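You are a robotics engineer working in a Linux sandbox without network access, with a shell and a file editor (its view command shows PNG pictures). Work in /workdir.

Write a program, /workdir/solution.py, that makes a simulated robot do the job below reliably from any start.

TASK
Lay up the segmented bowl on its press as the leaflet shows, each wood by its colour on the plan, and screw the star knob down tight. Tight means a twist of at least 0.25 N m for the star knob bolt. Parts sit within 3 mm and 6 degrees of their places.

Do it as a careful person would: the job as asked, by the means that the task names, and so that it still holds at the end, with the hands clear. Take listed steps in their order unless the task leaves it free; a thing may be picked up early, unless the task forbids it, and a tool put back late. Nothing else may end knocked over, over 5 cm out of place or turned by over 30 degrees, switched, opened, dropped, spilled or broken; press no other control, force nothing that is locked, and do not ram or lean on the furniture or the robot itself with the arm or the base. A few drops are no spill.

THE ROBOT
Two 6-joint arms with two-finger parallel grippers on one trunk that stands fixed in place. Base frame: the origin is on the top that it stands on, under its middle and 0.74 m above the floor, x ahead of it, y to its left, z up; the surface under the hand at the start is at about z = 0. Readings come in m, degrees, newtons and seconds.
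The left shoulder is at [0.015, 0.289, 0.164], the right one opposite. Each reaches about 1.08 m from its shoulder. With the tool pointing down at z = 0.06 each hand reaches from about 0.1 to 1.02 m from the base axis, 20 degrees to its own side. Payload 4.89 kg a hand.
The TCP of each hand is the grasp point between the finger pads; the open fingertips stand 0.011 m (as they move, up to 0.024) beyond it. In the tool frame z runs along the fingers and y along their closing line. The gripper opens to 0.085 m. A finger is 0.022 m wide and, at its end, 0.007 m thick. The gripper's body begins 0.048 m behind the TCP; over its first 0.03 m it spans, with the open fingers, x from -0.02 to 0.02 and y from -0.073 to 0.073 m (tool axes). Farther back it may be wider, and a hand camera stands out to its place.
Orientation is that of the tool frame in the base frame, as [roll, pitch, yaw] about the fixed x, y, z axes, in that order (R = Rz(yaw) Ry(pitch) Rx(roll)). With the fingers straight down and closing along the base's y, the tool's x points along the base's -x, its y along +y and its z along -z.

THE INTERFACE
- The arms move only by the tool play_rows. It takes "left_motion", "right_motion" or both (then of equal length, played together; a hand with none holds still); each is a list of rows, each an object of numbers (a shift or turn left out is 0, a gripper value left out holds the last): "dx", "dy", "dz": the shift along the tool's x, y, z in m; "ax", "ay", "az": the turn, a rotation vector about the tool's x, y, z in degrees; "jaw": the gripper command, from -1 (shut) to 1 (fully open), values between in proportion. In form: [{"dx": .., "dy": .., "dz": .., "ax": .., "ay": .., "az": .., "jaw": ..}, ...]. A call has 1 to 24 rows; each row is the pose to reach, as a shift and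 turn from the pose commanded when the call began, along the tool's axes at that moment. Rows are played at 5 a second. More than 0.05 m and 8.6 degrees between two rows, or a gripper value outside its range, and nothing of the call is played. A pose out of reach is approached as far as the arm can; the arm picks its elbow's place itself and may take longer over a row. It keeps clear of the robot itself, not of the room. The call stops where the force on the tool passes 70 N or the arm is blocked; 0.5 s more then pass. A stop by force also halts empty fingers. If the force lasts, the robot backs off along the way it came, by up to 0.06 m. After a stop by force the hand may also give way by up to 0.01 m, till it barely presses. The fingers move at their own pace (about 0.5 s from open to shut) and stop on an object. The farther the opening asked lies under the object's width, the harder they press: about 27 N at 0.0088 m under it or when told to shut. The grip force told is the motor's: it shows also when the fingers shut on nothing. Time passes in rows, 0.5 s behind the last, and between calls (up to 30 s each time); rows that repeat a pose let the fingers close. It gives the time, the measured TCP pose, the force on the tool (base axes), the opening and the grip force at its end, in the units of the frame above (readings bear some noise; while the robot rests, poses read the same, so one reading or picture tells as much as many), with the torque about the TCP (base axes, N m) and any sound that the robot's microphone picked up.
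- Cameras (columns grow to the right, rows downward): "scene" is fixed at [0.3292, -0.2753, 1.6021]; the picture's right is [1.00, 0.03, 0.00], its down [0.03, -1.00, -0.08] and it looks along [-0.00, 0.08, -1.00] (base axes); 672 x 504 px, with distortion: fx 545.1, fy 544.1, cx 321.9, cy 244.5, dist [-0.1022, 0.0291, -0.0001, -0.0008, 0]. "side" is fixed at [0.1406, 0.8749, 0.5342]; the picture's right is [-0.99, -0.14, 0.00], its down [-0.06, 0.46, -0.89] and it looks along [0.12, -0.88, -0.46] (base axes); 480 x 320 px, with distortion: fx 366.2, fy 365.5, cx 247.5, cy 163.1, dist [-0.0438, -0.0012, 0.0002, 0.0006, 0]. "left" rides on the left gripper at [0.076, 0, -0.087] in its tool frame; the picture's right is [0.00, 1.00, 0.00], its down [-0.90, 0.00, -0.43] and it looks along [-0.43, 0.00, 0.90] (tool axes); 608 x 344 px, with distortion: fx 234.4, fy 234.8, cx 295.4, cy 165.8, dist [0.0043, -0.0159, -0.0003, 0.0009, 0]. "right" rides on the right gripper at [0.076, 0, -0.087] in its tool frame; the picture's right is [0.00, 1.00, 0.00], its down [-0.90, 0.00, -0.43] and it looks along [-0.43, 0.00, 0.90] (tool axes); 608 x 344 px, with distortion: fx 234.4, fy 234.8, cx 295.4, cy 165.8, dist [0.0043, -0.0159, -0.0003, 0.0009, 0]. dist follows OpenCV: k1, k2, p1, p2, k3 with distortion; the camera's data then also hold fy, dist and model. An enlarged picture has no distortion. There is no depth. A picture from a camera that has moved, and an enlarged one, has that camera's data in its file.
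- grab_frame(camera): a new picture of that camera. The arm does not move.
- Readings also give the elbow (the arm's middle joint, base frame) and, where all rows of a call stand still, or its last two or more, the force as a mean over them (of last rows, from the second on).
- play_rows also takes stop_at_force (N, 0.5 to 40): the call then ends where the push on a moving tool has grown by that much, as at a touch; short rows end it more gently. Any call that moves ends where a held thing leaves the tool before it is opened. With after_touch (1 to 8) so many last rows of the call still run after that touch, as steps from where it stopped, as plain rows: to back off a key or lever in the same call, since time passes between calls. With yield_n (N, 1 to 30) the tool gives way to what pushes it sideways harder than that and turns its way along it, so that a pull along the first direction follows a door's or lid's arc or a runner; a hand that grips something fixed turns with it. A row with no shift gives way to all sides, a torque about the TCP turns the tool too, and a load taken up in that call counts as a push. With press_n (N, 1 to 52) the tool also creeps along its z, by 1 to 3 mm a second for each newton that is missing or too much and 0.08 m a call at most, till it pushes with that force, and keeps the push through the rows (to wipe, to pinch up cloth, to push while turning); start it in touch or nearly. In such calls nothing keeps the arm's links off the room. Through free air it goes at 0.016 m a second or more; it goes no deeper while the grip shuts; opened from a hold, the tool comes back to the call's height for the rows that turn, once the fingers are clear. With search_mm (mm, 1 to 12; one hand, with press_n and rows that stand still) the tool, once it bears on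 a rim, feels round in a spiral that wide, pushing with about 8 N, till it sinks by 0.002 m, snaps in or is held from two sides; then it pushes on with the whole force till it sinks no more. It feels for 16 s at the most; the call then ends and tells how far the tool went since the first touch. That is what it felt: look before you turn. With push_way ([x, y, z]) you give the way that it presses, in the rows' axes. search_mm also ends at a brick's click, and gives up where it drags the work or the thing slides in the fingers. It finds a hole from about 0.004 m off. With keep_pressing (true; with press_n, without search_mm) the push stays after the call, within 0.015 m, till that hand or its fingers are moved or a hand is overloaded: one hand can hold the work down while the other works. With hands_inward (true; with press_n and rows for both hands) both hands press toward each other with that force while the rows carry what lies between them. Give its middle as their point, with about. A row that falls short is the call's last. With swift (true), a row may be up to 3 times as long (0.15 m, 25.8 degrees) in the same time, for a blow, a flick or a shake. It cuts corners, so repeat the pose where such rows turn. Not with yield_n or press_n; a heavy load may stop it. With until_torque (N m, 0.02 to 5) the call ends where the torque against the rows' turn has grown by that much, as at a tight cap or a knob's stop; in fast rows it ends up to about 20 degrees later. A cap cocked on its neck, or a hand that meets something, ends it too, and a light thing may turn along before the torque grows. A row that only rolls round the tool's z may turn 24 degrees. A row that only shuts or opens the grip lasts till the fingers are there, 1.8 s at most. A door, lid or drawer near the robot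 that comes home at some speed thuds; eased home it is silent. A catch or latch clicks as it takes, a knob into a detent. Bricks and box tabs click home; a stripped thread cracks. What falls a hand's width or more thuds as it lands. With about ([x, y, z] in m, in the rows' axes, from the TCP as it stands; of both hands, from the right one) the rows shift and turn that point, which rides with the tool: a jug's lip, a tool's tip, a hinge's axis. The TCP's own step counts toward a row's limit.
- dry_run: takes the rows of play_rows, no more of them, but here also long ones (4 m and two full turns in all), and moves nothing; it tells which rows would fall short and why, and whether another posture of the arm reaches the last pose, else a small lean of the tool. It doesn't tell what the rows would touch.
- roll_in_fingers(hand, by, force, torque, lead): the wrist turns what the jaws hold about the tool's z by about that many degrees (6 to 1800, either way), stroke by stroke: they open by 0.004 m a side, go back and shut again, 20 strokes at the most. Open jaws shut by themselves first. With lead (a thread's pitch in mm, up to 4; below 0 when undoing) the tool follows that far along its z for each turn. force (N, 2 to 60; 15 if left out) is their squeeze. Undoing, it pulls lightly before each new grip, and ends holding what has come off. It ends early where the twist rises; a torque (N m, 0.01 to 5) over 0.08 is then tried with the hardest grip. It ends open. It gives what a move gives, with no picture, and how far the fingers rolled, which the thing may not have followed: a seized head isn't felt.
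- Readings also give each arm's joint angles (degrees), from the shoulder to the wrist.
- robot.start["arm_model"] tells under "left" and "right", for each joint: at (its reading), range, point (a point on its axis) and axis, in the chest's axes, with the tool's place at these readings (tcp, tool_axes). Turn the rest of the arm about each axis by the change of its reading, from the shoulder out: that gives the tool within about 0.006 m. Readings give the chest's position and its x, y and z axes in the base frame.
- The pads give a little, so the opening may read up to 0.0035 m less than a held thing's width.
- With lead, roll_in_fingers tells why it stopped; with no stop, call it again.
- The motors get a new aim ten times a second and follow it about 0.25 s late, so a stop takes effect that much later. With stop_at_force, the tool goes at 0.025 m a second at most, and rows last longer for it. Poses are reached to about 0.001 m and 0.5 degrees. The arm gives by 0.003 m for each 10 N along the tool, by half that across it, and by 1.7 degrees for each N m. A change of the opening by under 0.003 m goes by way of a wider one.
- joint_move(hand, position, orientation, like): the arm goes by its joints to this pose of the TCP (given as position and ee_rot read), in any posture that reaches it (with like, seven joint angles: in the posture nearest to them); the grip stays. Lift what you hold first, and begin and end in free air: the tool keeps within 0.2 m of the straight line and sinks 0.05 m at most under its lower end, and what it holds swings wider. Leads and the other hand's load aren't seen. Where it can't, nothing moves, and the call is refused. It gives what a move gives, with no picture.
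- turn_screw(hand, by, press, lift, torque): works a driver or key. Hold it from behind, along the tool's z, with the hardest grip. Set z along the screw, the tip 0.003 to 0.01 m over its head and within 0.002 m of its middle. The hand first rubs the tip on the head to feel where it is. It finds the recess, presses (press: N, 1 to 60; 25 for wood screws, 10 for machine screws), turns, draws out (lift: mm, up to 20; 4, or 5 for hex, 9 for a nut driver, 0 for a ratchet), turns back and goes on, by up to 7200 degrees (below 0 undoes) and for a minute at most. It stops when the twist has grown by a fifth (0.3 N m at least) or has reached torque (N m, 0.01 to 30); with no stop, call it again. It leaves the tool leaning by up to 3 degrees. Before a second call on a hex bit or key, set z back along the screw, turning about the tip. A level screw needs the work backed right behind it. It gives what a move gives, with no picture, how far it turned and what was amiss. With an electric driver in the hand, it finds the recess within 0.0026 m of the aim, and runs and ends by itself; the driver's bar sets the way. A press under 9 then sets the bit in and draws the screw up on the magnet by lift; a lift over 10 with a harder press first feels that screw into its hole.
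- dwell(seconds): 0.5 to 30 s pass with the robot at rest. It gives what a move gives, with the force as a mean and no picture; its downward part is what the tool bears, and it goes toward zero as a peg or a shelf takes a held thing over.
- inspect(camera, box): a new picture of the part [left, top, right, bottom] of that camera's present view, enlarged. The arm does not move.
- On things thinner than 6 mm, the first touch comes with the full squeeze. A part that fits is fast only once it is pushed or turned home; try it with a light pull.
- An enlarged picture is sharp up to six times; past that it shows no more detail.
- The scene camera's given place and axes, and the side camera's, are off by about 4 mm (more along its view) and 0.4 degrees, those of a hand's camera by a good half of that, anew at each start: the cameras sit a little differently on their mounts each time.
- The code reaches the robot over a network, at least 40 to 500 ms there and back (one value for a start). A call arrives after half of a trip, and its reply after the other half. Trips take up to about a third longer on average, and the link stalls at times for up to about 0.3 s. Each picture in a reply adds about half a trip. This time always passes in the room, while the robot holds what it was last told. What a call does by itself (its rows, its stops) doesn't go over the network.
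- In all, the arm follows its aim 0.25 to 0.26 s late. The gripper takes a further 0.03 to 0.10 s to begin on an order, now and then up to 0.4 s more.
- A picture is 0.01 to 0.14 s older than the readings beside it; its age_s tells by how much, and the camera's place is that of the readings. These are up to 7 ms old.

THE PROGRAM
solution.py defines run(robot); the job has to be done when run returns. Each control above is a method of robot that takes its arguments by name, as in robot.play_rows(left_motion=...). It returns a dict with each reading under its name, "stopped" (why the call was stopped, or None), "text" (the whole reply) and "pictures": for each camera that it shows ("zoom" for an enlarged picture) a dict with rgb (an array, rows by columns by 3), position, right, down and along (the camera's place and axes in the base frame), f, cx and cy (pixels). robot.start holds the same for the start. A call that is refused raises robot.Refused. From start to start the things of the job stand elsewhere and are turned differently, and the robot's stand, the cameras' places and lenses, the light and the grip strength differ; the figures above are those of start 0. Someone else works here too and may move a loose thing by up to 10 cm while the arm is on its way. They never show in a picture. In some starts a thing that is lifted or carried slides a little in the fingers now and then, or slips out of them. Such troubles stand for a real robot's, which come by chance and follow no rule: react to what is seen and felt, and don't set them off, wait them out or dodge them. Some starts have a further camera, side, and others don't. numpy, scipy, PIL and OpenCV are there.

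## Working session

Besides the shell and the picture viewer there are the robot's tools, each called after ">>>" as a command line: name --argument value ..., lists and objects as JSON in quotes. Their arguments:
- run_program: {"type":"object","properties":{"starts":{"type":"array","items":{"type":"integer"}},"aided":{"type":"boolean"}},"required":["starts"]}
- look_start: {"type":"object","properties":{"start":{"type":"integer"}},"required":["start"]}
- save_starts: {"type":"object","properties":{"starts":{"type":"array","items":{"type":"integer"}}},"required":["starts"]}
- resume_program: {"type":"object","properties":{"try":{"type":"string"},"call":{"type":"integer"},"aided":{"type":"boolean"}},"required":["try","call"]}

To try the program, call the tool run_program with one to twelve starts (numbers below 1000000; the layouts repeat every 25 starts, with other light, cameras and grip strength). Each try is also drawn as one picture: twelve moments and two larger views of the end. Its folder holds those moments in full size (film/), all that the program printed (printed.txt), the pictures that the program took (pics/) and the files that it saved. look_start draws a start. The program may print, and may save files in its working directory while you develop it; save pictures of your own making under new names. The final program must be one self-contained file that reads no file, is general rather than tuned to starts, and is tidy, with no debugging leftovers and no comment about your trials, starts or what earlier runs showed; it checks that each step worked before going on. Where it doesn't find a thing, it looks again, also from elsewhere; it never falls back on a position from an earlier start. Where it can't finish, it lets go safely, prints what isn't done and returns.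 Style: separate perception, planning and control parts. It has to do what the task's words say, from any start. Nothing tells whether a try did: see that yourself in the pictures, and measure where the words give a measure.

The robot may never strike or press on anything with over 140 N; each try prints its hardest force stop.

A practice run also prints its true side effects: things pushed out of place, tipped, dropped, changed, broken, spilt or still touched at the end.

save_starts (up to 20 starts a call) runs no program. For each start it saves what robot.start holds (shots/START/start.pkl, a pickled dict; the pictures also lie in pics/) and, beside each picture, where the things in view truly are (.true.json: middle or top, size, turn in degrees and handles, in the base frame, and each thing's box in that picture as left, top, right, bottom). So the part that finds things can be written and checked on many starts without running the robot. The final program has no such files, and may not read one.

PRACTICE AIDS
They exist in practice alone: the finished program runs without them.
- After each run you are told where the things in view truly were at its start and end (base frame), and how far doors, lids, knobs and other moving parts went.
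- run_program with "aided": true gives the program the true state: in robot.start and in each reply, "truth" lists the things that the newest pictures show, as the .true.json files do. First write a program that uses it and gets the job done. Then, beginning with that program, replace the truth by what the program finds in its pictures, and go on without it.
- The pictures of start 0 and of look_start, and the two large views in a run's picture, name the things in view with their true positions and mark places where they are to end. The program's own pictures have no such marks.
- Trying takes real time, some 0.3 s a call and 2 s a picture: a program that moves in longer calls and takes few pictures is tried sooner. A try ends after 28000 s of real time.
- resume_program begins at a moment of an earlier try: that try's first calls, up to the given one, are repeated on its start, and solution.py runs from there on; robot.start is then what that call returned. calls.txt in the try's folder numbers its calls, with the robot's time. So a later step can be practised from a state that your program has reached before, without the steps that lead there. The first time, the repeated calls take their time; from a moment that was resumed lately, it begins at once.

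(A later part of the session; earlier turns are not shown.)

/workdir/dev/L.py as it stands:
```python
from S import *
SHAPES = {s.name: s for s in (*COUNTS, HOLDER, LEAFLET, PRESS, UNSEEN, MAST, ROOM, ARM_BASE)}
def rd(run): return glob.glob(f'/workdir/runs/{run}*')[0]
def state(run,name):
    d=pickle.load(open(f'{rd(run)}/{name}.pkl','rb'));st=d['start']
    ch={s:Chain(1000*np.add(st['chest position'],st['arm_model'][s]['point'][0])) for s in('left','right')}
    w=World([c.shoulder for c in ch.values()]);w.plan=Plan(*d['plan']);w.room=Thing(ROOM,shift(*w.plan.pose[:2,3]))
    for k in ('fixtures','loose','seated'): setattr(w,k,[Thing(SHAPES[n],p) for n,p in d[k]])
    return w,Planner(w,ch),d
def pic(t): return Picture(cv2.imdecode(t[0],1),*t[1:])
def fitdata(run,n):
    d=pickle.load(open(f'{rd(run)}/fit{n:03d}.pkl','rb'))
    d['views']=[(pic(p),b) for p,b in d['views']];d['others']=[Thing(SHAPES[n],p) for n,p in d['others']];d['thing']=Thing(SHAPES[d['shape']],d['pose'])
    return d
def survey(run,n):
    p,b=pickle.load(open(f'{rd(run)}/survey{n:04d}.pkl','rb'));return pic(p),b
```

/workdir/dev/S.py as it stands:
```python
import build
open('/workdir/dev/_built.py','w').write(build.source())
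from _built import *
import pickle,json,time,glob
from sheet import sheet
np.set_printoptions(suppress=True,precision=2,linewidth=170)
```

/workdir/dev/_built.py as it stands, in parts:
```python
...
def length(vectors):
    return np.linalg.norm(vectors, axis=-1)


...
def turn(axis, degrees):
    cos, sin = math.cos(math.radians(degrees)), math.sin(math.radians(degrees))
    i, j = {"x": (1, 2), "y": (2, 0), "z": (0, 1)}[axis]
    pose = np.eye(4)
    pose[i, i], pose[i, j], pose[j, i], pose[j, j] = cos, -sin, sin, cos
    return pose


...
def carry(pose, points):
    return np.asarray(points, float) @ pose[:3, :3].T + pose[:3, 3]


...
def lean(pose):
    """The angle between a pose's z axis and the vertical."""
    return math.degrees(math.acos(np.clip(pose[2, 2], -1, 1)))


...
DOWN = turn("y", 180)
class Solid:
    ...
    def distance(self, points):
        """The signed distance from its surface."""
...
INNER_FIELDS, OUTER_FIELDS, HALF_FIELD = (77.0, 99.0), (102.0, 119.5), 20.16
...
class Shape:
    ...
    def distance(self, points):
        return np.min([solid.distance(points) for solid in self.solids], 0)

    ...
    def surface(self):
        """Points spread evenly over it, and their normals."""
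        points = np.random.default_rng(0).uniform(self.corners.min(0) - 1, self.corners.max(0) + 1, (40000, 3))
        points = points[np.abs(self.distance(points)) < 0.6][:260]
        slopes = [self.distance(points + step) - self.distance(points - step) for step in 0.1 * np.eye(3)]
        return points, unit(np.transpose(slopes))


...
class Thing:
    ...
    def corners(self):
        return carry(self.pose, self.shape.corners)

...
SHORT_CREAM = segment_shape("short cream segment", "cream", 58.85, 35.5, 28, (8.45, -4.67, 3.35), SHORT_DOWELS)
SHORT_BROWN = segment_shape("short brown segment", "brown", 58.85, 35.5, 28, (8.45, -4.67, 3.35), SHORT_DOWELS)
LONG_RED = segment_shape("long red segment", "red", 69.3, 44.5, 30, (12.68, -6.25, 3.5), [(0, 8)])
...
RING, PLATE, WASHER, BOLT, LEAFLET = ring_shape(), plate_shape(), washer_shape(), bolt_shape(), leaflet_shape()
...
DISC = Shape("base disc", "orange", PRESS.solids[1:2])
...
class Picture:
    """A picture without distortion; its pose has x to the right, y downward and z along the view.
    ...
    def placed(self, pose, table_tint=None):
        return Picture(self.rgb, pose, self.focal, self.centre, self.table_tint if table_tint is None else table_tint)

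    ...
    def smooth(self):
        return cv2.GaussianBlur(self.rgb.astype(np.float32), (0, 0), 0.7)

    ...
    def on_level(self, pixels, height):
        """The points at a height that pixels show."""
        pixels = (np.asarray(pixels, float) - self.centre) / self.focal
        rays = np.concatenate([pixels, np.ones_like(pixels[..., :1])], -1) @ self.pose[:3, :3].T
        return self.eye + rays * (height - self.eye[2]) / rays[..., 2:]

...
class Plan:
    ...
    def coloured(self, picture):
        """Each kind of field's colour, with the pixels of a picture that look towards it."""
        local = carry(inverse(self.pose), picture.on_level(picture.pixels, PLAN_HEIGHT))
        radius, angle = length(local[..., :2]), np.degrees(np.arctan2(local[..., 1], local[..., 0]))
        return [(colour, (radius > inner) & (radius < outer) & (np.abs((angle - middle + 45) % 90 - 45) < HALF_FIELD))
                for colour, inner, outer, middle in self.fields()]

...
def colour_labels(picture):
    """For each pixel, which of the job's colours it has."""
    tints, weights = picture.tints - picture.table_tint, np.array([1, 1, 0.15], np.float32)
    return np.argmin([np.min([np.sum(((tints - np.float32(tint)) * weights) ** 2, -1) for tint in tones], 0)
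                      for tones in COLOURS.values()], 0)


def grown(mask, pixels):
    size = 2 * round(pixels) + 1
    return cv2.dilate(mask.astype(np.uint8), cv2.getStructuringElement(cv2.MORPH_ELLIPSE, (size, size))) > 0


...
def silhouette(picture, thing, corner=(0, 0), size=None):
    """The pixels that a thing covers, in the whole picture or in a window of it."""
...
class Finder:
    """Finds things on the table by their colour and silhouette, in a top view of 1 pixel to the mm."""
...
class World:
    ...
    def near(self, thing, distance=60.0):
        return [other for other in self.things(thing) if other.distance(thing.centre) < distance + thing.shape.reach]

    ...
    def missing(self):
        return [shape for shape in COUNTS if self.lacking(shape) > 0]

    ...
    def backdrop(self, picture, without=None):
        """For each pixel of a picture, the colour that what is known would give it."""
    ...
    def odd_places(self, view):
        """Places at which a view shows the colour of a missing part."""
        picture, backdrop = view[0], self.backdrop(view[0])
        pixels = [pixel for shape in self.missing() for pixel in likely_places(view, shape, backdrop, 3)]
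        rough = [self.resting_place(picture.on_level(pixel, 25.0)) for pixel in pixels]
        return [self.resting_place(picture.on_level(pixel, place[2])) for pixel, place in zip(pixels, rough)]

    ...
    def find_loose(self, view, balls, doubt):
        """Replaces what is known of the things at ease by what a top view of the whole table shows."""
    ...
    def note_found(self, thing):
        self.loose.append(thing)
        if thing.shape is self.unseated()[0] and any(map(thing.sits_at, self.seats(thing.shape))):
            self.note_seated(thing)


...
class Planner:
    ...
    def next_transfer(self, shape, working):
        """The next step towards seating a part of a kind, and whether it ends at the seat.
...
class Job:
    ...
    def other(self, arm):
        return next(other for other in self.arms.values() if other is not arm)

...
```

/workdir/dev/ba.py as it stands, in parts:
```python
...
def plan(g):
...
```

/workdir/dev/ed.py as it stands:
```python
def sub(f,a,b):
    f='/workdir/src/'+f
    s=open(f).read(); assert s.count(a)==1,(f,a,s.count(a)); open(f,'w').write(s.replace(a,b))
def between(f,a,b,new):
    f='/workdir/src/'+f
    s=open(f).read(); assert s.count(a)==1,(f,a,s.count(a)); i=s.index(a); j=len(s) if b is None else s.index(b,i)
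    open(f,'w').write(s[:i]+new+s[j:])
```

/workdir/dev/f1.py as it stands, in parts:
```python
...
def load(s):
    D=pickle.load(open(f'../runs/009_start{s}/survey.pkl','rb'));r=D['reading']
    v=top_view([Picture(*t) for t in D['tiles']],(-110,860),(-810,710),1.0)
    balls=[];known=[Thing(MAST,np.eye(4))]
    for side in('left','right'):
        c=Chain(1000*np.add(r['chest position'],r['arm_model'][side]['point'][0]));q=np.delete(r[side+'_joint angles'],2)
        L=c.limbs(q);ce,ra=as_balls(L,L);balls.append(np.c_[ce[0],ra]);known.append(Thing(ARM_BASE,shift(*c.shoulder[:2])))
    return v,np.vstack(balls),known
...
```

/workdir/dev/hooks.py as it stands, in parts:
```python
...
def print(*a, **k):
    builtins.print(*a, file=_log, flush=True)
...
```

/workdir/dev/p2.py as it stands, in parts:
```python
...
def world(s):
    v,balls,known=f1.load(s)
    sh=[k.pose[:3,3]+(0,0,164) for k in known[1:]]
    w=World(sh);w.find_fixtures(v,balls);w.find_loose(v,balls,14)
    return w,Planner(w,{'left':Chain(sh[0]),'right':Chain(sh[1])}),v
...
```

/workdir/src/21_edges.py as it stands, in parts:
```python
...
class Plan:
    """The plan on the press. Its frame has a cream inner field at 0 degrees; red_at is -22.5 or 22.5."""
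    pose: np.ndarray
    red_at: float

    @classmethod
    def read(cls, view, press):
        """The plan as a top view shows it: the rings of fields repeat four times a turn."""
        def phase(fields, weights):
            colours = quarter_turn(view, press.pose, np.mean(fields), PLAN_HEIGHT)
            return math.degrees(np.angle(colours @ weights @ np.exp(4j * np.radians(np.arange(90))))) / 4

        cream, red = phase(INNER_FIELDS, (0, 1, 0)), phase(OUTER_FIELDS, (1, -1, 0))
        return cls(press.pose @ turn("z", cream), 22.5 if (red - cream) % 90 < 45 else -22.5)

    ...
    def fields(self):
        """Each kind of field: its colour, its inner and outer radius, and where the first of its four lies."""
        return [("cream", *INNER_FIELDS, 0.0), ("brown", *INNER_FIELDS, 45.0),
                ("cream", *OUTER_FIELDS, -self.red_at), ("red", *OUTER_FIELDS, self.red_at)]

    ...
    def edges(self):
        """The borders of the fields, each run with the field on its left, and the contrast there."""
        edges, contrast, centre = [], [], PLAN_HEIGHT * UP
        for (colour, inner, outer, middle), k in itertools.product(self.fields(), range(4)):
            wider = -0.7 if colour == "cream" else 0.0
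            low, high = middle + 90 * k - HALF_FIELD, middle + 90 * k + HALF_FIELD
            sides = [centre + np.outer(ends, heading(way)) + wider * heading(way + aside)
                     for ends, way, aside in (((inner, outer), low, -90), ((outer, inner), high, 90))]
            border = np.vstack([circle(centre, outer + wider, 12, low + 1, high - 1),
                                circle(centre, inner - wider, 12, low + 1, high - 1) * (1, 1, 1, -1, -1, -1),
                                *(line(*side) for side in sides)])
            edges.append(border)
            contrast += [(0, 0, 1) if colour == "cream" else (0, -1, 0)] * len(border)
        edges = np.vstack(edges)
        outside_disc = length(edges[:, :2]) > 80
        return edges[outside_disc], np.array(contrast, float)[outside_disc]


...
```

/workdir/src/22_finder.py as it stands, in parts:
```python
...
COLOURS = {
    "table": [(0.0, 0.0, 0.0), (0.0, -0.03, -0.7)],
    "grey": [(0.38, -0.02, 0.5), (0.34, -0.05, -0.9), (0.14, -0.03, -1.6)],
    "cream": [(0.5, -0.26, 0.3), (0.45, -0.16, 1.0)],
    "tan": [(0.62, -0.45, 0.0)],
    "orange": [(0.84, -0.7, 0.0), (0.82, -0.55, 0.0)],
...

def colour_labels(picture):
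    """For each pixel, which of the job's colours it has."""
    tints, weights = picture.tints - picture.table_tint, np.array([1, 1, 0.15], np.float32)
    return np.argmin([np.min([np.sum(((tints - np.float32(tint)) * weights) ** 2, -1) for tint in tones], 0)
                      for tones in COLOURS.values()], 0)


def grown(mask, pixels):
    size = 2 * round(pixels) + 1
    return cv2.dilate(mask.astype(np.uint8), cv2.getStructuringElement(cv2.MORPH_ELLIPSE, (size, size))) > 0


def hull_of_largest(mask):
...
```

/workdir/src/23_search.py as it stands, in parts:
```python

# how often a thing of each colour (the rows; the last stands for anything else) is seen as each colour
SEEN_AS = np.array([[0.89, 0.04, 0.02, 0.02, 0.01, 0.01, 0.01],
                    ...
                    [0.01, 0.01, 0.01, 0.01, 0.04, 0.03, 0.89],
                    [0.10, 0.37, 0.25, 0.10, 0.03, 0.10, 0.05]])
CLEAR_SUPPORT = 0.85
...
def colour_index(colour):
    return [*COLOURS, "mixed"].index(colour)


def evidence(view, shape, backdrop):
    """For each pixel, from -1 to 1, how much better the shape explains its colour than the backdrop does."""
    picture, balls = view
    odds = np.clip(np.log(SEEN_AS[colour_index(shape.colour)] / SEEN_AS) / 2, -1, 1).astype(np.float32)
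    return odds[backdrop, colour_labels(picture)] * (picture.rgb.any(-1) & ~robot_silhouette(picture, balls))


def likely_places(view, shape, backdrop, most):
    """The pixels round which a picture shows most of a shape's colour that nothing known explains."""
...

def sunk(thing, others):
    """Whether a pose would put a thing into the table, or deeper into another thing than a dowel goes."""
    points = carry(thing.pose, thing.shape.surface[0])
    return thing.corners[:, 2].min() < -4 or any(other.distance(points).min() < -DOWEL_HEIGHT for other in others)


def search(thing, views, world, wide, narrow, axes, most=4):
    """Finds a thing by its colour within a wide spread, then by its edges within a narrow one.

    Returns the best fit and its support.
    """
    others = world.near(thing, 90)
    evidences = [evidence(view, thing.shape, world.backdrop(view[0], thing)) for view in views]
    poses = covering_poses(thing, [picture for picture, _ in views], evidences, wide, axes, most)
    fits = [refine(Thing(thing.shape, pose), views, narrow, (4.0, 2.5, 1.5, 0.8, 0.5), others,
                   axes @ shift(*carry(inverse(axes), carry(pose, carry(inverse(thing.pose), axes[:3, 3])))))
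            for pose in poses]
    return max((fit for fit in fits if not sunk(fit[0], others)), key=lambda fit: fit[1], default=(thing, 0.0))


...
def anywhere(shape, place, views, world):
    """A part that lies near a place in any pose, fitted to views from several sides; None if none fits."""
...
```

View /workdir/dev/a.png

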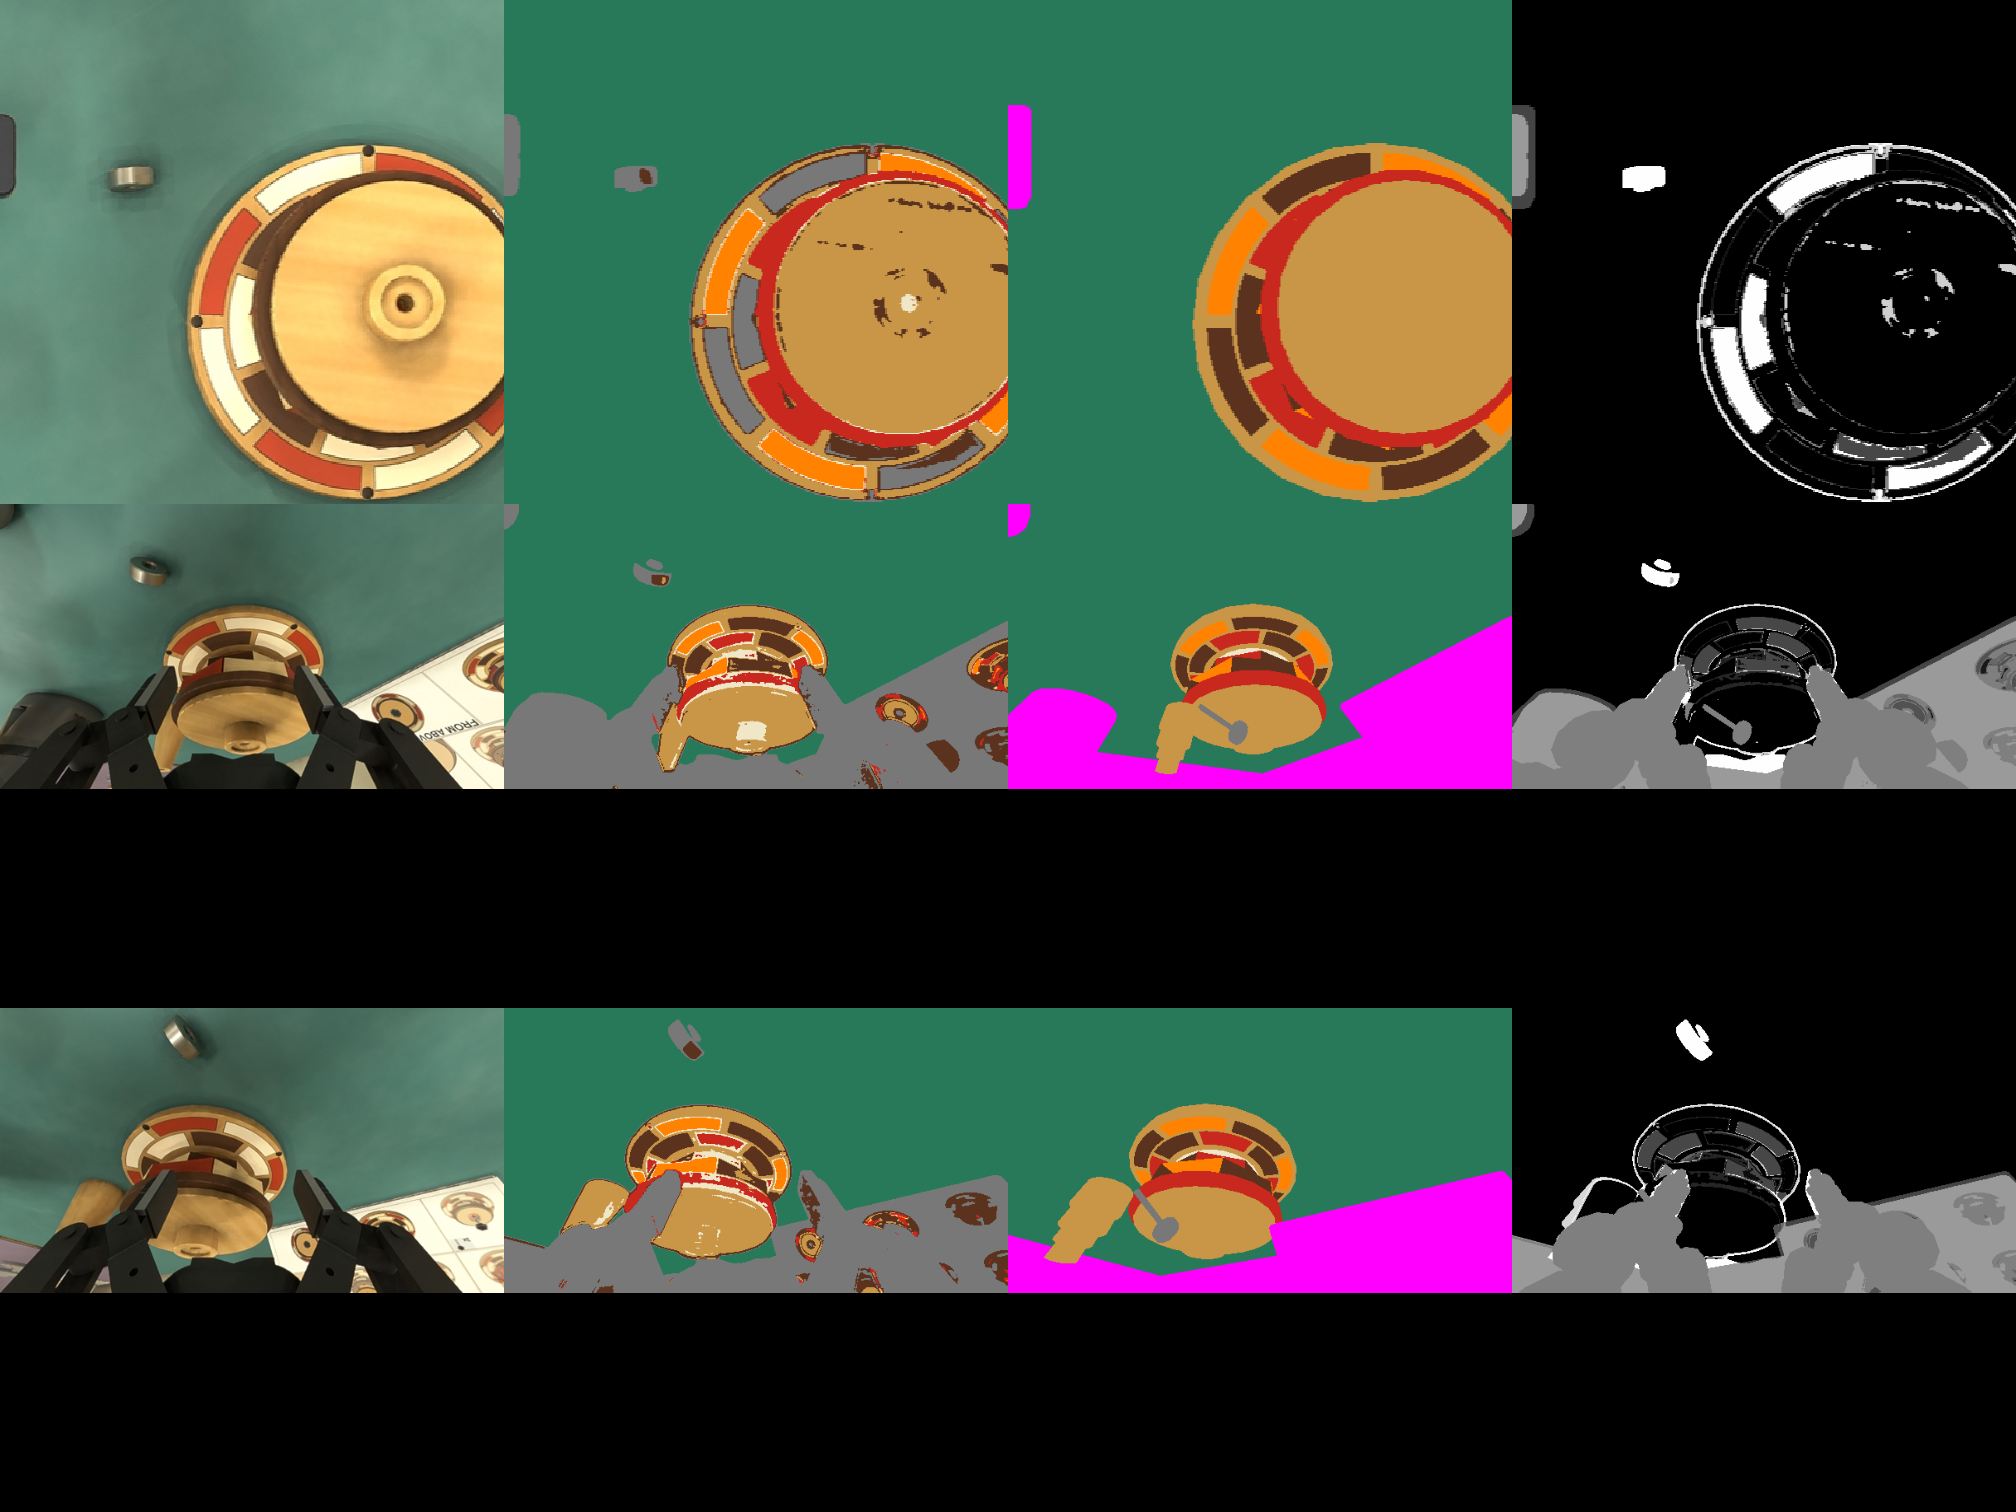

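```bash
cd /workdir/dev; cat > q14.py <<'E'
from L import *
import os
for r in sorted(glob.glob('/workdir/runs/0[12][169]_*')):
    r=os.path.basename(r)
    try:
        w,P,d=state(r,os.path.basename(sorted(glob.glob(rd(r)+'/state*.pkl'))[0])[:-4])
        n=int(sorted(glob.glob(rd(r)+'/survey*.pkl'))[1][-8:-4]);p,b=survey(r,n)
    except Exception as e: print(r,e);continue
    Finder(p,b,w.robot,8,w.bench);lab=colour_labels(p)
    m=np.any([c for k,c in w.plan.coloured(p) if k=='cream'],0)&~grown(silhouette(p,Thing(DISC,w.fixtures[0].pose)),3)
    m=~grown(~m,2)
    wa=next(t for t in w.loose if t.shape is WASHER);ms=silhouette(p,wa)
    cr=np.any([silhouette(p,t) for t in w.loose if t.shape.colour=='cream'],0);cr=~grown(~cr,2)
    f=lambda m:(np.bincount(lab[m],minlength=7)/m.sum()).round(2)[:4]
    print(r,'field',f(m),np.median(p.rgb[m],0),'washer',f(ms),np.percentile(p.rgb[ms],80,axis=0),'cream',f(cr),np.median(p.rgb[cr],0))
E
python q14.py; grep -n "def look" -A22 ../src/40_control.py
```

```text
011_start1 list index out of range
016_start0 field [0. 0. 1. 0.] [186. 185. 161.] washer [0.04 0.96 0.   0.  ] [214. 222. 214.] cream [0.   0.   0.94 0.06] [165. 152. 111.]
016_start15 list index out of range
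016_start5 field [0.   0.01 0.99 0.  ] [239. 223. 190.] washer [0.06 0.94 0.   0.  ] [141. 133. 120.] cream [0.   0.01 0.94 0.05] [204. 174. 125.]
016_start7 field [0. 0. 1. 0.] [177. 158. 126.] washer [0.04 0.96 0.   0.  ] [105.  98.  84.] cream [0.   0.   0.92 0.07] [145. 118.  79.]
019_start15 list index out of range
019_start2 field [0.   0.01 0.99 0.  ] [218. 195. 156.] washer [0.07 0.93 0.   0.  ] [124. 113.  96.] cream [0.   0.   0.93 0.07] [182. 151. 102.]
019_start4 field [0. 0. 1. 0.] [211. 200. 178.] washer [0.02 0.98 0.   0.  ] [150. 147. 142.] cream [0.   0.   0.94 0.06] [180. 158. 119.]
019_start9 field [0. 0. 1. 0.] [190. 187. 169.] washer [0.03 0.97 0.   0.  ] [141. 144. 143.] cream [0.   0.   0.93 0.07] [159. 145. 110.]
021_start28 field [0. 1. 0. 0.] [255. 255. 230.] washer [0.05 0.95 0.   0.  ] [190. 177. 146.] cream [0.   0.04 0.9  0.05] [254. 239. 161.]
021_start30 field [0. 0. 1. 0.] [190. 175. 143.] washer [0.05 0.95 0.   0.  ] [138. 133. 118.] cream [0.   0.   0.94 0.06] [173. 148. 101.]
021_start36 field [0. 0. 1. 0.] [226. 202. 159.] washer [0.03 0.97 0.   0.  ] [175. 162. 139.] cream [0.   0.   0.94 0.06] [198. 164. 108.]
021_start37 field [0.   0.52 0.48 0.  ] [229. 204. 155.] washer [0.02 0.98 0.   0.  ] [129. 115.  90.] cream [0.   0.   0.93 0.07] [187. 151.  95.]
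021_start40 field [0. 0. 1. 0.] [212. 213. 192.] washer [0.11 0.89 0.   0.  ] [93. 96. 91.] cream [0.   0.   0.95 0.05] [185. 173. 135.]
021_start44 field [0.   0.98 0.02 0.  ] [255. 253. 223.] washer [0.1 0.9 0.  0. ] [130. 124. 107.] cream [0.   0.   0.94 0.06] [231. 204. 148.]
148:    def look(self, points=None, border=8.0):
149-        """A view from the hand's camera, enlarged to the points: the picture, and the hand in it."""
150-        lens = self.lens.placed(self.pose @ CAMERA_MOUNT @ self.camera_error)
151-        picture = self.link.enlarge(self.side, (0, 0, *lens.size) if points is None else lens.frame_round(points, border))
152-        tool = frame(self.pose[:3, 3], (picture.pose @ inverse(CAMERA_MOUNT))[:3, :3])
153-        hand = hand_balls(self.opening)
154-        return (picture.placed(tool @ CAMERA_MOUNT @ self.camera_error, self.table_tint),
155-                np.c_[carry(tool, hand[:, :3]), hand[:, 3]])
156-
157-
158-def thinned(poses):
159-    """As few of closely spaced poses as make rows; the last comes twice, so that no corner is cut."""
160-    kept = [poses[0]]
161-    for pose, following in zip(poses[1:], poses[2:]):
162-        distance, angle = apart(kept[-1], following)
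163-        if distance > ROW_STEP - 6 or angle > ROW_SWING - 0.8:
164-            kept.append(pose)
165-    moves = apart(poses[0], poses[-1]) > (0.1, 0.1) or len(kept) > 1
166-    return kept[1:] + [poses[-1]] * (2 if moves else 0)
```

```bash
cd /workdir/dev; cat ed.py; cat S.py; cat build.py; cat res.py; cat t6.py; cat p4.py
```

```text
def sub(f,a,b):
    f='/workdir/src/'+f
    s=open(f).read(); assert s.count(a)==1,(f,a,s.count(a)); open(f,'w').write(s.replace(a,b))
def between(f,a,b,new):
    f='/workdir/src/'+f
    s=open(f).read(); assert s.count(a)==1,(f,a,s.count(a)); i=s.index(a); j=len(s) if b is None else s.index(b,i)
    open(f,'w').write(s[:i]+new+s[j:])
import build
open('/workdir/dev/_built.py','w').write(build.source())
from _built import *
import pickle,json,time,glob
from sheet import sheet
np.set_printoptions(suppress=True,precision=2,linewidth=170)
import glob,sys
def source(extra=None,upto='99'):
    s=''.join(open(f).read() for f in sorted(glob.glob('/workdir/src/[0-9]*.py')) if f.split('/')[-1][:2]<=upto)
    if not extra and __name__=='__main__': s=''.join(l for l in s.splitlines(True) if '#DEV' not in l)
    for e in (extra or []): s+='\n\n'+open(e).read()
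    return s
if __name__=='__main__':
    open('/workdir/solution.py','w').write(source(sys.argv[1:]))
# python res.py RUN STATE main.py : builds a solution that resumes from a saved state
import sys,glob,base64,pickle,build
d=glob.glob(f'/workdir/runs/{sys.argv[1]}*')[0]
b=open(f'{d}/{sys.argv[2]}.pkl','rb').read()
open('/workdir/solution.py','w').write(build.source(['/workdir/dev/hooks.py',sys.argv[3]])+f'\nBLOB={base64.b64encode(b)!r}\n')
compile(open('/workdir/solution.py').read(),'s','exec')
print(d.split('/')[-1],'call',pickle.loads(b)['n'])
def run(robot):
    try:
        job = load_state(robot, BLOB)
        job.survey()
        job.tighten = lambda: setattr(job, 'tight', True)
        job.carry_out()
    except Exception: print(traceback.format_exc())
    print('END real', round(_time.time() - _t0), 'cpu', round(_time.process_time()))
# offline: plan the whole job with all routes
from p2 import *
for s in map(int,sys.argv[1:]):
    w,P,v=world(s);t0=time.time();out=[];Q={k:PARKED for k in P.chains};side=None
    def go(sd,goal,opening=85,load=None,held=None,name=''):
        ch=P.chains[sd];j=goal if goal.ndim==1 else ch.joints(goal)[0];o='left' if sd=='right' else 'right'
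        t=time.time();r=P.space(sd,opening,load,held,arm_balls(P.chains[o],Q[o],60)).route(Q[sd],j)
        if r is None: out.append(f'NOROUTE({sd} {name})')
        elif time.time()-t>1.5: out.append(f'slow({sd} {name} {time.time()-t:.0f})')
        Q[sd]=j
    middle=w.plan.pose[:3,3]+PLAN_HEIGHT*UP
    for sd in P.chains:
        tools=np.array([frame(middle)@turn("z",yaw)@turn("y",tilt)@DOWN@shift(z=-d) for yaw,tilt,d in CALIBRATION_VIEWS])
        tools=tools[P.space(sd,85).room_along(tools)>TRAVEL_MARGIN]
        for t in tools[np.argsort(P.chains[sd].joints(tools)[:,5])]: go(sd,t,name='cal')
        go(sd,PARKED,name='park')
    while w.unseated() and len(out)<40:
        shape=w.unseated()[0]
        try: tr,final=P.next_transfer(shape,side)
        except Trouble as e: out.append(str(e));break
        if side and side!=tr.side: go(side,PARKED,40,name='park')
        side=tr.side;th=tr.thing;tool=th.pose@tr.grip.tool
        out.append(f"{side[0]}{tr.cost:.0f}"+('' if final else f"[{th.shape.name} w{tr.grip.width:.0f}]"))
        go(side,tool@shift(z=-HOVER),tr.opening,name='hover');Q[side]=P.chains[side].joints(shift(z=10)@tool@shift(z=10-HOVER))[0]
        th.pose=shift(z=waiting_height(shape) if final else 45)@tr.target
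        go(side,th.pose@tr.grip.tool,tr.grip.width,th,inverse(tr.grip.tool),name='carry')
        if final and shape is BOLT:
            h='left' if side=='right' else 'right';tool=th.pose@tr.grip.tool
            T=P.crosswise(h,th.centre,tool[:3,1],arm_balls(P.chains[side],Q[side],50));go(h,T[0],name='side');go(h,PARKED,name='sidepark')
            out.append(f'{abs(unit((T[0]@CAMERA_MOUNT)[:3,3]-th.centre)@tool[:3,1]):.2f}')
        th.pose=tr.target;Q[side]=P.chains[side].joints(th.pose@tr.grip.tool@shift(z=-HOVER))[0]
        if final:w.note_seated(th)
    go(side,PARKED,name='end')
    print(s,round(time.time()-t0),[x.name for x in w.missing()],' '.join(out),flush=True)
```

```bash
cd /workdir; sed -n 1,147p src/40_control.py; cat src/31_space.py
```

```text
# ======================================================================================
# Control
# ======================================================================================

ROW_STEP, ROW_SWING, ROWS_PER_CALL = 44.0, 7.8, 21


class Link:
    """The robot's controls, with its newest readings."""

    def __init__(self, robot):
        self.robot, self.reading = robot, dict(robot.start)

    def call(self, control, **arguments):
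        try:
            reply = getattr(self.robot, control)(**arguments)
        except self.robot.Refused as refusal:
            raise Trouble(f"{control} was refused: {refusal}") from None
        self.reading.update(reply)
        return reply

    def lens(self, camera):
        """A camera's whole view, as it was at the start."""
        return Picture.from_reply(self.robot.start["pictures"][camera])

    def cameras(self):
        return [name for name in self.robot.start["pictures"] if name not in ("left", "right")]

    def enlarge(self, camera, corners):
        reply = self.call("inspect", camera=camera, box=[int(round(value)) for value in corners])
        return Picture.from_reply(reply["pictures"]["zoom"])

    def tiles(self, camera, count):
        """A camera's whole view, in count by count enlarged pieces."""
        size = self.lens(camera).size
        return [self.enlarge(camera, np.r_[np.maximum(size * corner / count - 6, 0),
                                           np.minimum(size * np.add(corner, 1) / count + 6, size)])
                for corner in itertools.product(range(count), repeat=2)]


class Arm:
    """One arm with its gripper and camera. Every motion starts from the measured pose."""

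    def __init__(self, link, side):
        self.link, self.side = link, side
        foot = np.add(link.reading["chest position"], link.reading["arm_model"][side]["point"][0])
        self.chain = Chain(1000 * foot)
        self.lens = link.lens(side)
        self.camera_error, self.table_tint = np.eye(4), None

    def _read(self, name):
        return np.array(self.link.reading[f"{self.side}_{name}"], float)

    @property
    def pose(self):
        rotation = Rotation.from_euler("xyz", self._read("ee_rot"), degrees=True).as_matrix()
        return frame(1000 * self._read("position"), rotation)

    @property
    def joints(self):
        return np.delete(self._read("joint angles"), 2)

    @property
    def opening(self):
        return 1000 * float(self._read("finger_gap"))

    @property
    def holds_something(self):
        return self.opening > 4 and self._read("gripper_force") > 5

    @property
    def torque(self):
        return self._read("torque")

    @property
    def balls(self):
        return arm_balls(self.chain, self.joints, self.opening)

    def _rows(self, poses, opening=None):
        back, rows = inverse(self.pose), []
        for pose in poses:
            twist = to_twist(back @ pose) * (0.001, 0.001, 0.001, 1, 1, 1)
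            rows.append(dict(zip(("dx", "dy", "dz", "ax", "ay", "az"), map(float, twist))))
            if opening is not None:
                rows[-1]["jaw"] = float(np.clip(2 * opening / FULL_OPENING - 1, -1, 1))
        return {f"{self.side}_motion": rows}

    def play(self, poses, opening=None, **options):
        """Passes through poses, a row each; returns why the robot stopped early, or None."""
        for first in range(0, len(poses), ROWS_PER_CALL):
            part = poses[first:first + ROWS_PER_CALL]
            stopped = self.link.call("play_rows", **self._rows(part, opening), **options)["stopped"]
            if stopped:
                return stopped
            distance, angle = apart(self.pose, part[-1])
            if first + ROWS_PER_CALL < len(poses) and (distance > 6 or angle > 3):
                return "the arm fell short"
        return None

    def move(self, target, step=ROW_STEP, opening=None, **options):
        """Goes straight to a pose; returns why the robot stopped early, or None."""
        return self.play(straight(self.pose, target, step, ROW_SWING), opening, **options)

    def settle(self, target, tolerance=0.5, tries=4):
        """Works off what is left of a move; the joints creep in small steps."""
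        for _ in range(tries):
            distance, angle = apart(self.pose, target)
            if distance < tolerance and angle < tolerance:
                return
            self.move(target)

    def travel(self, space, goal, opening=None):
        """Goes through free air to a set of joint angles."""
        for _ in range(3):
            way = space.route(self.joints, goal)
            if way is None:
                raise Trouble(f"the {self.side} arm finds no free way")
            poses = []
            for leg in zip(way, way[1:]):
                poses += thinned(self.chain.tools(space.sweep(np.array(leg), 4.0)))
            stopped = self.play(poses, opening)
            if stopped and "fell short" not in stopped:
                raise Trouble(f"the {self.side} arm stopped on its way: {stopped}")
            if np.abs(self.joints - goal).max() < 4:
                return
        raise Trouble(f"the {self.side} arm did not arrive")

    def set_opening(self, opening):
        self.play([self.pose] * 3, opening)

    def close_gently(self, width):
        """Shuts the fingers step by step on something fixed, so that they do not strike it."""
        rows = [{"jaw": 2 * opening / FULL_OPENING - 1} for opening in width + np.array([6, 2, -2, -6, -10, -10.0])]
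        self.link.call("play_rows", **{f"{self.side}_motion": rows})

    def roll(self, degrees, step, **options):
        """Turns the hand about the tool's z; returns why the robot stopped early, or None."""
        count = math.ceil(abs(degrees) / step)
        rows = [{"az": float(degrees * (row + 1) / count)} for row in range(count)]
        return self.link.call("play_rows", **{f"{self.side}_motion": rows}, **options)["stopped"]

    def push_down(self, newtons, **options):
        way = [float(value) for value in -self.pose[2, :3]]
        return self.play([self.pose] * 5, press_n=newtons, push_way=way, **options)



ARM_MARGIN, TRAVEL_MARGIN = 13.0, 24.0
# the robot itself keeps this far from the other arm, from the bases and from its own upper arm
KEEP_OUT = np.array([12.0, 22.0, 28.0])
PARKED = np.array([-160.0, 15.0, 65.0, 80.0, 90.0, 0.0])


def as_balls(limbs, names):
    """Some limbs as centres (poses x balls x 3) and radii."""
    chosen = [limbs[name] for name in names]
    return (np.concatenate([centres for centres, _ in chosen], 1),
            np.concatenate([np.full(centres.shape[1], radius) for centres, radius in chosen]))


def arm_balls(chain, joints, opening):
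    """A whole arm as rows of (x, y, z, radius)."""
    limbs, hand = chain.limbs(joints), hand_balls(opening)
    centres, radii = as_balls(limbs, limbs)
    return np.vstack([np.c_[centres[0], radii], np.c_[carry(chain.tools(joints)[0], hand[:, :3]), hand[:, 3]]])


def between_balls(centres, radii, others, other_radii):
    """For each pose, the least room between two sets of balls."""
    squares = (np.sum(centres**2, -1)[:, :, None] + np.sum(others**2, -1)[:, None]
               - 2 * centres @ others.swapaxes(1, 2))
    return np.min(np.sqrt(np.maximum(squares, 0)) - radii[:, None] - other_radii, (1, 2))


def room_to_things(centres, radii, things, horizon=40.0):
    """For each pose, the least room between balls and things, up to the horizon."""
    room = np.full(len(centres), horizon)
    lowest = centres[..., 2] - radii
    for thing in things:
        poses, balls = np.nonzero(lowest < thing.corners[:, 2].max() + horizon)
        points = centres[poses, balls]
        near = length(points - thing.centre) < thing.shape.reach + radii[balls] + horizon
        if near.any():
            np.minimum.at(room, poses[near], thing.distance(points[near]) - radii[balls[near]])
    return room


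@dataclass
class Space:
    """The room that one arm has, with its fingers at an opening and perhaps a load between them."""
    chain: Chain
    things: list
    other_arm: np.ndarray
    opening: float
    load: np.ndarray = field(default_factory=lambda: np.zeros((0, 3)))

    def room(self, joints):
        """For each row of joint angles, the least room anywhere; far below zero where out of reach."""
        joints = np.atleast_2d(joints)
        room = np.full(len(joints), -99.0)
        valid = ~np.isnan(joints[:, 0])
        if valid.any():
            room[valid] = self._room(joints[valid])
        return room

    def _room(self, joints):
        tools, limbs = self.chain.tools(joints), self.chain.limbs(joints)
        balls = np.vstack([hand_balls(self.opening), np.c_[self.load, np.full(len(self.load), 2.0)]])
        hand = balls[:, :3] @ tools[:, :3, :3].swapaxes(1, 2) + tools[:, None, :3, 3]
        shoulder, shoulder_radii = as_balls(limbs, ("shoulder",))
        arm, arm_radii = as_balls(limbs, ("upper arm", "elbow", "forearm", "wrist 1", "wrist 2", "wrist 3"))
        centres, radii = np.concatenate([hand, arm], 1), np.r_[balls[:, 3], arm_radii + ARM_MARGIN]
        bases = [thing for thing in self.things if thing.shape is ARM_BASE]
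        rest = [thing for thing in self.things if thing.shape is not ARM_BASE]
        wrist, wrist_radii = as_balls(limbs, ("wrist 2", "wrist 3"))
        front, front_radii = np.concatenate([hand, wrist], 1), np.r_[balls[:, 3], wrist_radii]
        robot = np.c_[np.minimum(between_balls(centres, radii, self.other_arm[None, :, :3], self.other_arm[:, 3]),
                                 between_balls(hand, balls[:, 3], *as_balls(limbs, ("forearm",)))),
                      room_to_things(front, front_radii, bases, 70.0),
                      between_balls(front, front_radii, *as_balls(limbs, ("shoulder", "upper arm")))]
        table = np.min(centres[..., 2] - radii, 1)
        # The shoulder only turns on the spot, so any room at all is enough for it.
        turning = 8 * room_to_things(shoulder, shoulder_radii - 8, rest)
        return np.min([room_to_things(centres, radii, rest), turning, 2 * (robot - KEEP_OUT).min(1), table + 1], 0)

    def room_along(self, tools):
        return self.room(self.chain.joints(tools))

    def sweep(self, way, step=12.0):
        """Joint angles at short steps along a way through joint space."""
        pieces = [way[:1]]
        for start, end in zip(way, way[1:]):
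            span = np.abs(end - start) @ np.radians([800, 800, 550, 350, 300, 150])
            pieces.append(spaced(start, end, 2 + int(span / step))[1:])
        return np.vstack(pieces)

    def _is_free(self, way, ends):
        """Whether a way keeps the travel margin, which may shrink towards its two ends."""
        for step in (80.0, 14.0):
            joints = self.sweep(way, step)
            places = self.chain.tools(joints)[:, :3, 3]
            needed = np.min([room - 2 + 0.2 * length(places - place) for place, room in ends], 0)
            if np.any(self.room(joints) < np.minimum(needed, TRAVEL_MARGIN)):
                return False
        return True

    def _raised(self, tool, height, sideways=(0, 0)):
        return self.chain.joints(shift(*sideways, max(0.0, height - tool[2, 3])) @ tool)[0]

    def _ways(self, start, goal):
        """Ways to try: straight, then ever higher, then by random detours."""
        first, last = self.chain.tools([start, goal])
        yield [start, goal]
        for height in (130, 165, 200, 250, 320, 400):
            yield [start, self._raised(first, height), self._raised(last, height), goal]
        chance = np.random.default_rng(0)
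        for attempt in range(500):
            ends = [self._raised(tool, chance.uniform(120, 400), chance.normal(0, 50, 2)) for tool in (first, last)]
            middle = (ends[0] + ends[1]) / 2 + chance.normal(0, (15, 15, 15, 0, 0, 40))
            middle[3] += middle[1] + middle[2] - (ends[0] + ends[1])[1:3].sum() / 2
            yield [start, ends[0], *[np.clip(middle, JOINT_LOW, JOINT_HIGH)] * (attempt % 2), ends[1], goal]

    def route(self, start, goal):
        """A free way between two sets of joint angles, or None."""
        ends = list(zip(self.chain.tools([start, goal])[:, :3, 3], self.room([start, goal])))
        for way in self._ways(start, goal):
            way = np.array(way)
            if not np.isnan(way).any() and self._is_free(way, ends):
                return way
        return None
```

```bash
cd /workdir/dev; cat > e.py <<'E'
from ed import *
sub('23_search.py','''# how often a thing of each colour (the rows; the last stands for anything else) is seen as each colour''',
 '''# how often each colour is seen as each colour; the last two rows are the plan's white fields and anything else''')
sub('23_search.py','''                    [0.10, 0.37,''','''                    [0.01, 0.40, 0.50, 0.05, 0.01, 0.02, 0.01],
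                    [0.10, 0.37,''')
sub('23_search.py','[*COLOURS, "mixed"]','[*COLOURS, "white", "mixed"]')
sub('21_edges.py','''        return [("cream", *INNER_FIELDS, 0.0), ("brown", *INNER_FIELDS, 45.0),
                ("cream", *OUTER_FIELDS''','''        return [("white", *INNER_FIELDS, 0.0), ("brown", *INNER_FIELDS, 45.0),
                ("white", *OUTER_FIELDS''')
sub('21_edges.py','-0.7 if colour == "cream"','-0.7 if colour == "white"')
sub('21_edges.py','(0, 0, 1) if colour == "cream"','(0, 0, 1) if colour == "white"')
sub('21_edges.py','has a cream inner field','has a white inner field')
sub('21_edges.py','''        cream, red = phase(INNER''','''        white, red = phase(INNER''')
sub('21_edges.py','''turn("z", cream), 22.5 if (red - cream)''','''turn("z", white), 22.5 if (red - white)''')
between('22_finder.py','def colour_labels','def grown','''def colour_labels(picture):
    """For each pixel, which of the job's colours it has. An overexposed one may be redder than it seems."""
    tints, overexposed = picture.tints - picture.table_tint, picture.smooth[..., 0] > 248

    def misfit(tone):
        red, blue, light = np.moveaxis(tints - np.float32(tone), -1, 0)
        return np.where(overexposed & (red < 0), 0, red) ** 2 + blue**2 + (0.15 * light) ** 2

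    return np.argmin([np.min([misfit(tone) for tone in tones], 0) for tones in COLOURS.values()], 0)


''')
between('23_search.py','def sunk','def search','''def sunk(thing, others):
    """Whether a pose would put a thing into the table, or more of it into another thing than dowels explain."""
    points = carry(thing.pose, thing.shape.surface[0])
    return thing.corners[:, 2].min() < -4 or any(np.mean(other.distance(points) < -2) > 0.12 for other in others)


def supported(thing, others):
    """Whether a thing touches the table or another thing."""
    points = carry(thing.pose, thing.shape.skin)
    return min([points[:, 2].min()] + [other.distance(points).min() for other in others]) < 4


def colour_score(thing, views, world):
    """The mean evidence of the pixels that a thing would cover."""
    return np.mean(np.concatenate([evidence(view, thing.shape, world.backdrop(view[0]))[silhouette(view[0], thing)]
                                   for view in views] + [[0.0]]))


''')
E
python e.py; cat > q15.py <<'E'
from L import *
import os
# true and false fits: colour score, support
w,P,d=state('021_start28','state0593');w.loose=[t for t in w.loose if t.shape is not WASHER]
for n in (101,102,103):
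    f=fitdata('021_start28',n);t=Thing(WASHER,f['out']);o=w.near(t)
    print(n,round(colour_score(t,f['views'],w),2),sunk(t,o),supported(t,o))
f=fitdata('021_start28',101);t0=time.time()
t=anywhere(WASHER,np.array([162,-4,14.]),f['views'],w);print(t and (t.centre,lean(t.pose),colour_score(t,f['views'],w),supported(t,w.near(t))),time.time()-t0)
p,b=survey('021_start28',557);Finder(p,b,w.robot,8,w.bench);print(w.odd_places((p,b)))
w.note_found(t);tr,fin=P.next_transfer(WASHER,'left');print(tr.side,fin,tr.cost,tr.grip.width,lean(t.pose@tr.grip.tool@DOWN),lean(tr.target@tr.grip.tool@DOWN),tr.target[:3,3])
w,P,d=state('017_start1','stateend')
w.loose=[t for t in w.loose if not(abs(t.pose[1,3]+210)<30 and t.shape is SHORT_BROWN)]
V=pickle.load(open(rd('017_start1')+'/views.pkl','rb'))
tint=np.median(pic(V[0][2]).tints.reshape(-1,3),0)
groups={}
for n,pose,p,b in V: groups.setdefault((n,tuple(pose[:2,3].round())),[]).append((pic(p).placed(p[1],tint),b))
for (n,xy),views in groups.items():
    sh=SHAPES[n];keep=w.loose
    w.loose=[t for t in keep if not(t.shape is sh and length(t.pose[:2,3]-xy)<45)]
    truth={(285,-40):(281,-33,34),(390,0):(392,42,34),(410,-175):(379,-215,22),(465,-70):(424,-36,49),(270,390):(295,390,16),(240,60):(207,61,16)}[tuple(map(int,xy))]
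    place=np.array([truth[0]+12,truth[1]-10,40.]);t0=time.time()
    th=anywhere(sh,place,views,w)
    print(n,len(views),th and (th.centre,truth,round(lean(th.pose),1),round(colour_score(th,views,w),2),supported(th,w.near(th))),round(time.time()-t0,1));w.loose=keep
E
python q15.py
cat > q16.py <<'E'
from L import *
import os
# false suspects in ordinary surveys, and the finder under brighter exposure
for r in sorted(glob.glob('/workdir/runs/0[12][169]_*')):
    r=os.path.basename(r)
    try:
        w,P,d=state(r,os.path.basename(sorted(glob.glob(rd(r)+'/state*.pkl'))[0])[:-4])
        n=int(sorted(glob.glob(rd(r)+'/survey*.pkl'))[1][-8:-4]);p,b=survey(r,n)
    except Exception as e: continue
    Finder(p,b,w.robot,8,w.bench);back=w.backdrop(p)
    print(r,{s.name:[tuple(p.on_level(x,10.)[:2].round().astype(int).tolist()) for x in likely_places((p,b),s,back,3)] for s in (SHORT_CREAM,SHORT_BROWN,LONG_RED,RING,PLATE,WASHER,BOLT) if likely_places((p,b),s,back,3)})
    old=list(w.loose)
    if r[-2:] in ('28','44','36','t5'):
      for k in (1.15,1.35):
        q=Picture(np.clip(p.rgb*k,0,255).astype(np.uint8),p.pose,p.focal,p.centre)
        w.loose=[];w.find_loose(q,b,8)
        print('   x',k,[s.name for s in w.missing()],round(max(min(length(t.centre-o.centre) for o in old if o.shape is t.shape) for t in w.loose),1))
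E
python q16.py
```

```text
101 -0.55 True True
102 -0.01 False True
103 -0.57 True True
(array([162.34,   0.47,  15.48]), 89.75074569440572, np.float64(0.4545770513167362), np.True_) 29.08681035041809
[array([163.94,   2.35,  14.  ]), array([324.16,  17.14,  34.  ])]
left False 9.855053012237356 32 44.75074569440571 45.000000000000014 [240.  90.   0.]
short brown segment 2 (array([295.26, 389.97,  15.2 ]), (295, 390, 16), 0.4, np.float64(0.89), np.True_) 8.4
long red segment 2 (array([206.45,  61.04,  15.33]), (207, 61, 16), 0.3, np.float64(0.91), np.True_) 4.3
short cream segment 3 (array([280.53, -33.37,  33.62]), (281, -33, 34), 0.2, np.float64(0.62), np.True_) 6.4
long red segment 3 (array([391.63,  42.54,  33.7 ]), (392, 42, 34), 0.4, np.float64(0.69), np.True_) 6.1
short brown segment 3 (array([ 378.47, -214.78,   21.99]), (379, -215, 22), 90.0, np.float64(0.87), np.True_) 5.0
long cream segment 3 (array([423.45, -35.88,  49.45]), (424, -36, 49), 25.4, np.float64(0.76), np.True_) 4.9
016_start0 {'short cream segment': [(313, -206), (322, -84), (439, -216)], 'pressure plate': [(209, 490), (320, -212), (748, 490)], 'washer': [(310, -203), (327, -220), (320, -86)], 'star knob bolt': [(318, -211), (320, -87), (442, -211)]}
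016_start5 {'washer': [(291, -235), (287, -262), (308, -219)]}
   x 1.15 [] 8.5
   x 1.35 [] 8.5
016_start7 {'washer': [(612, -87), (310, -321)]}
019_start2 {'pressure plate': [(178, -420)], 'washer': [(360, -278), (675, -54), (354, -222)]}
019_start4 {}
019_start9 {}
021_start28 {'washer': [(-15, 278), (330, 21), (106, 71)]}
   x 1.15 ['long cream segment'] 0.0
   x 1.35 ['long cream segment'] 489.8
021_start30 {'pressure plate': [(418, -690), (489, -690), (362, -690)], 'washer': [(292, -232), (310, -216)]}
021_start36 {'pressure plate': [(204, 690), (261, 690)], 'washer': [(25, 635), (365, -155)]}
   x 1.15 [] 1.0
   x 1.35 [] 0.0
021_start37 {'pressure plate': [(360, 589), (304, 589), (247, 589)], 'washer': [(345, -292), (368, -244)]}
021_start40 {'pressure plate': [(696, -787), (530, -787), (587, -787)], 'washer': [(298, -362), (246, -382), (254, -298)]}
021_start44 {'washer': [(368, -276), (315, -298), (320, 34)]}
   x 1.15 [] 0.0
   x 1.35 [] 0.0
```

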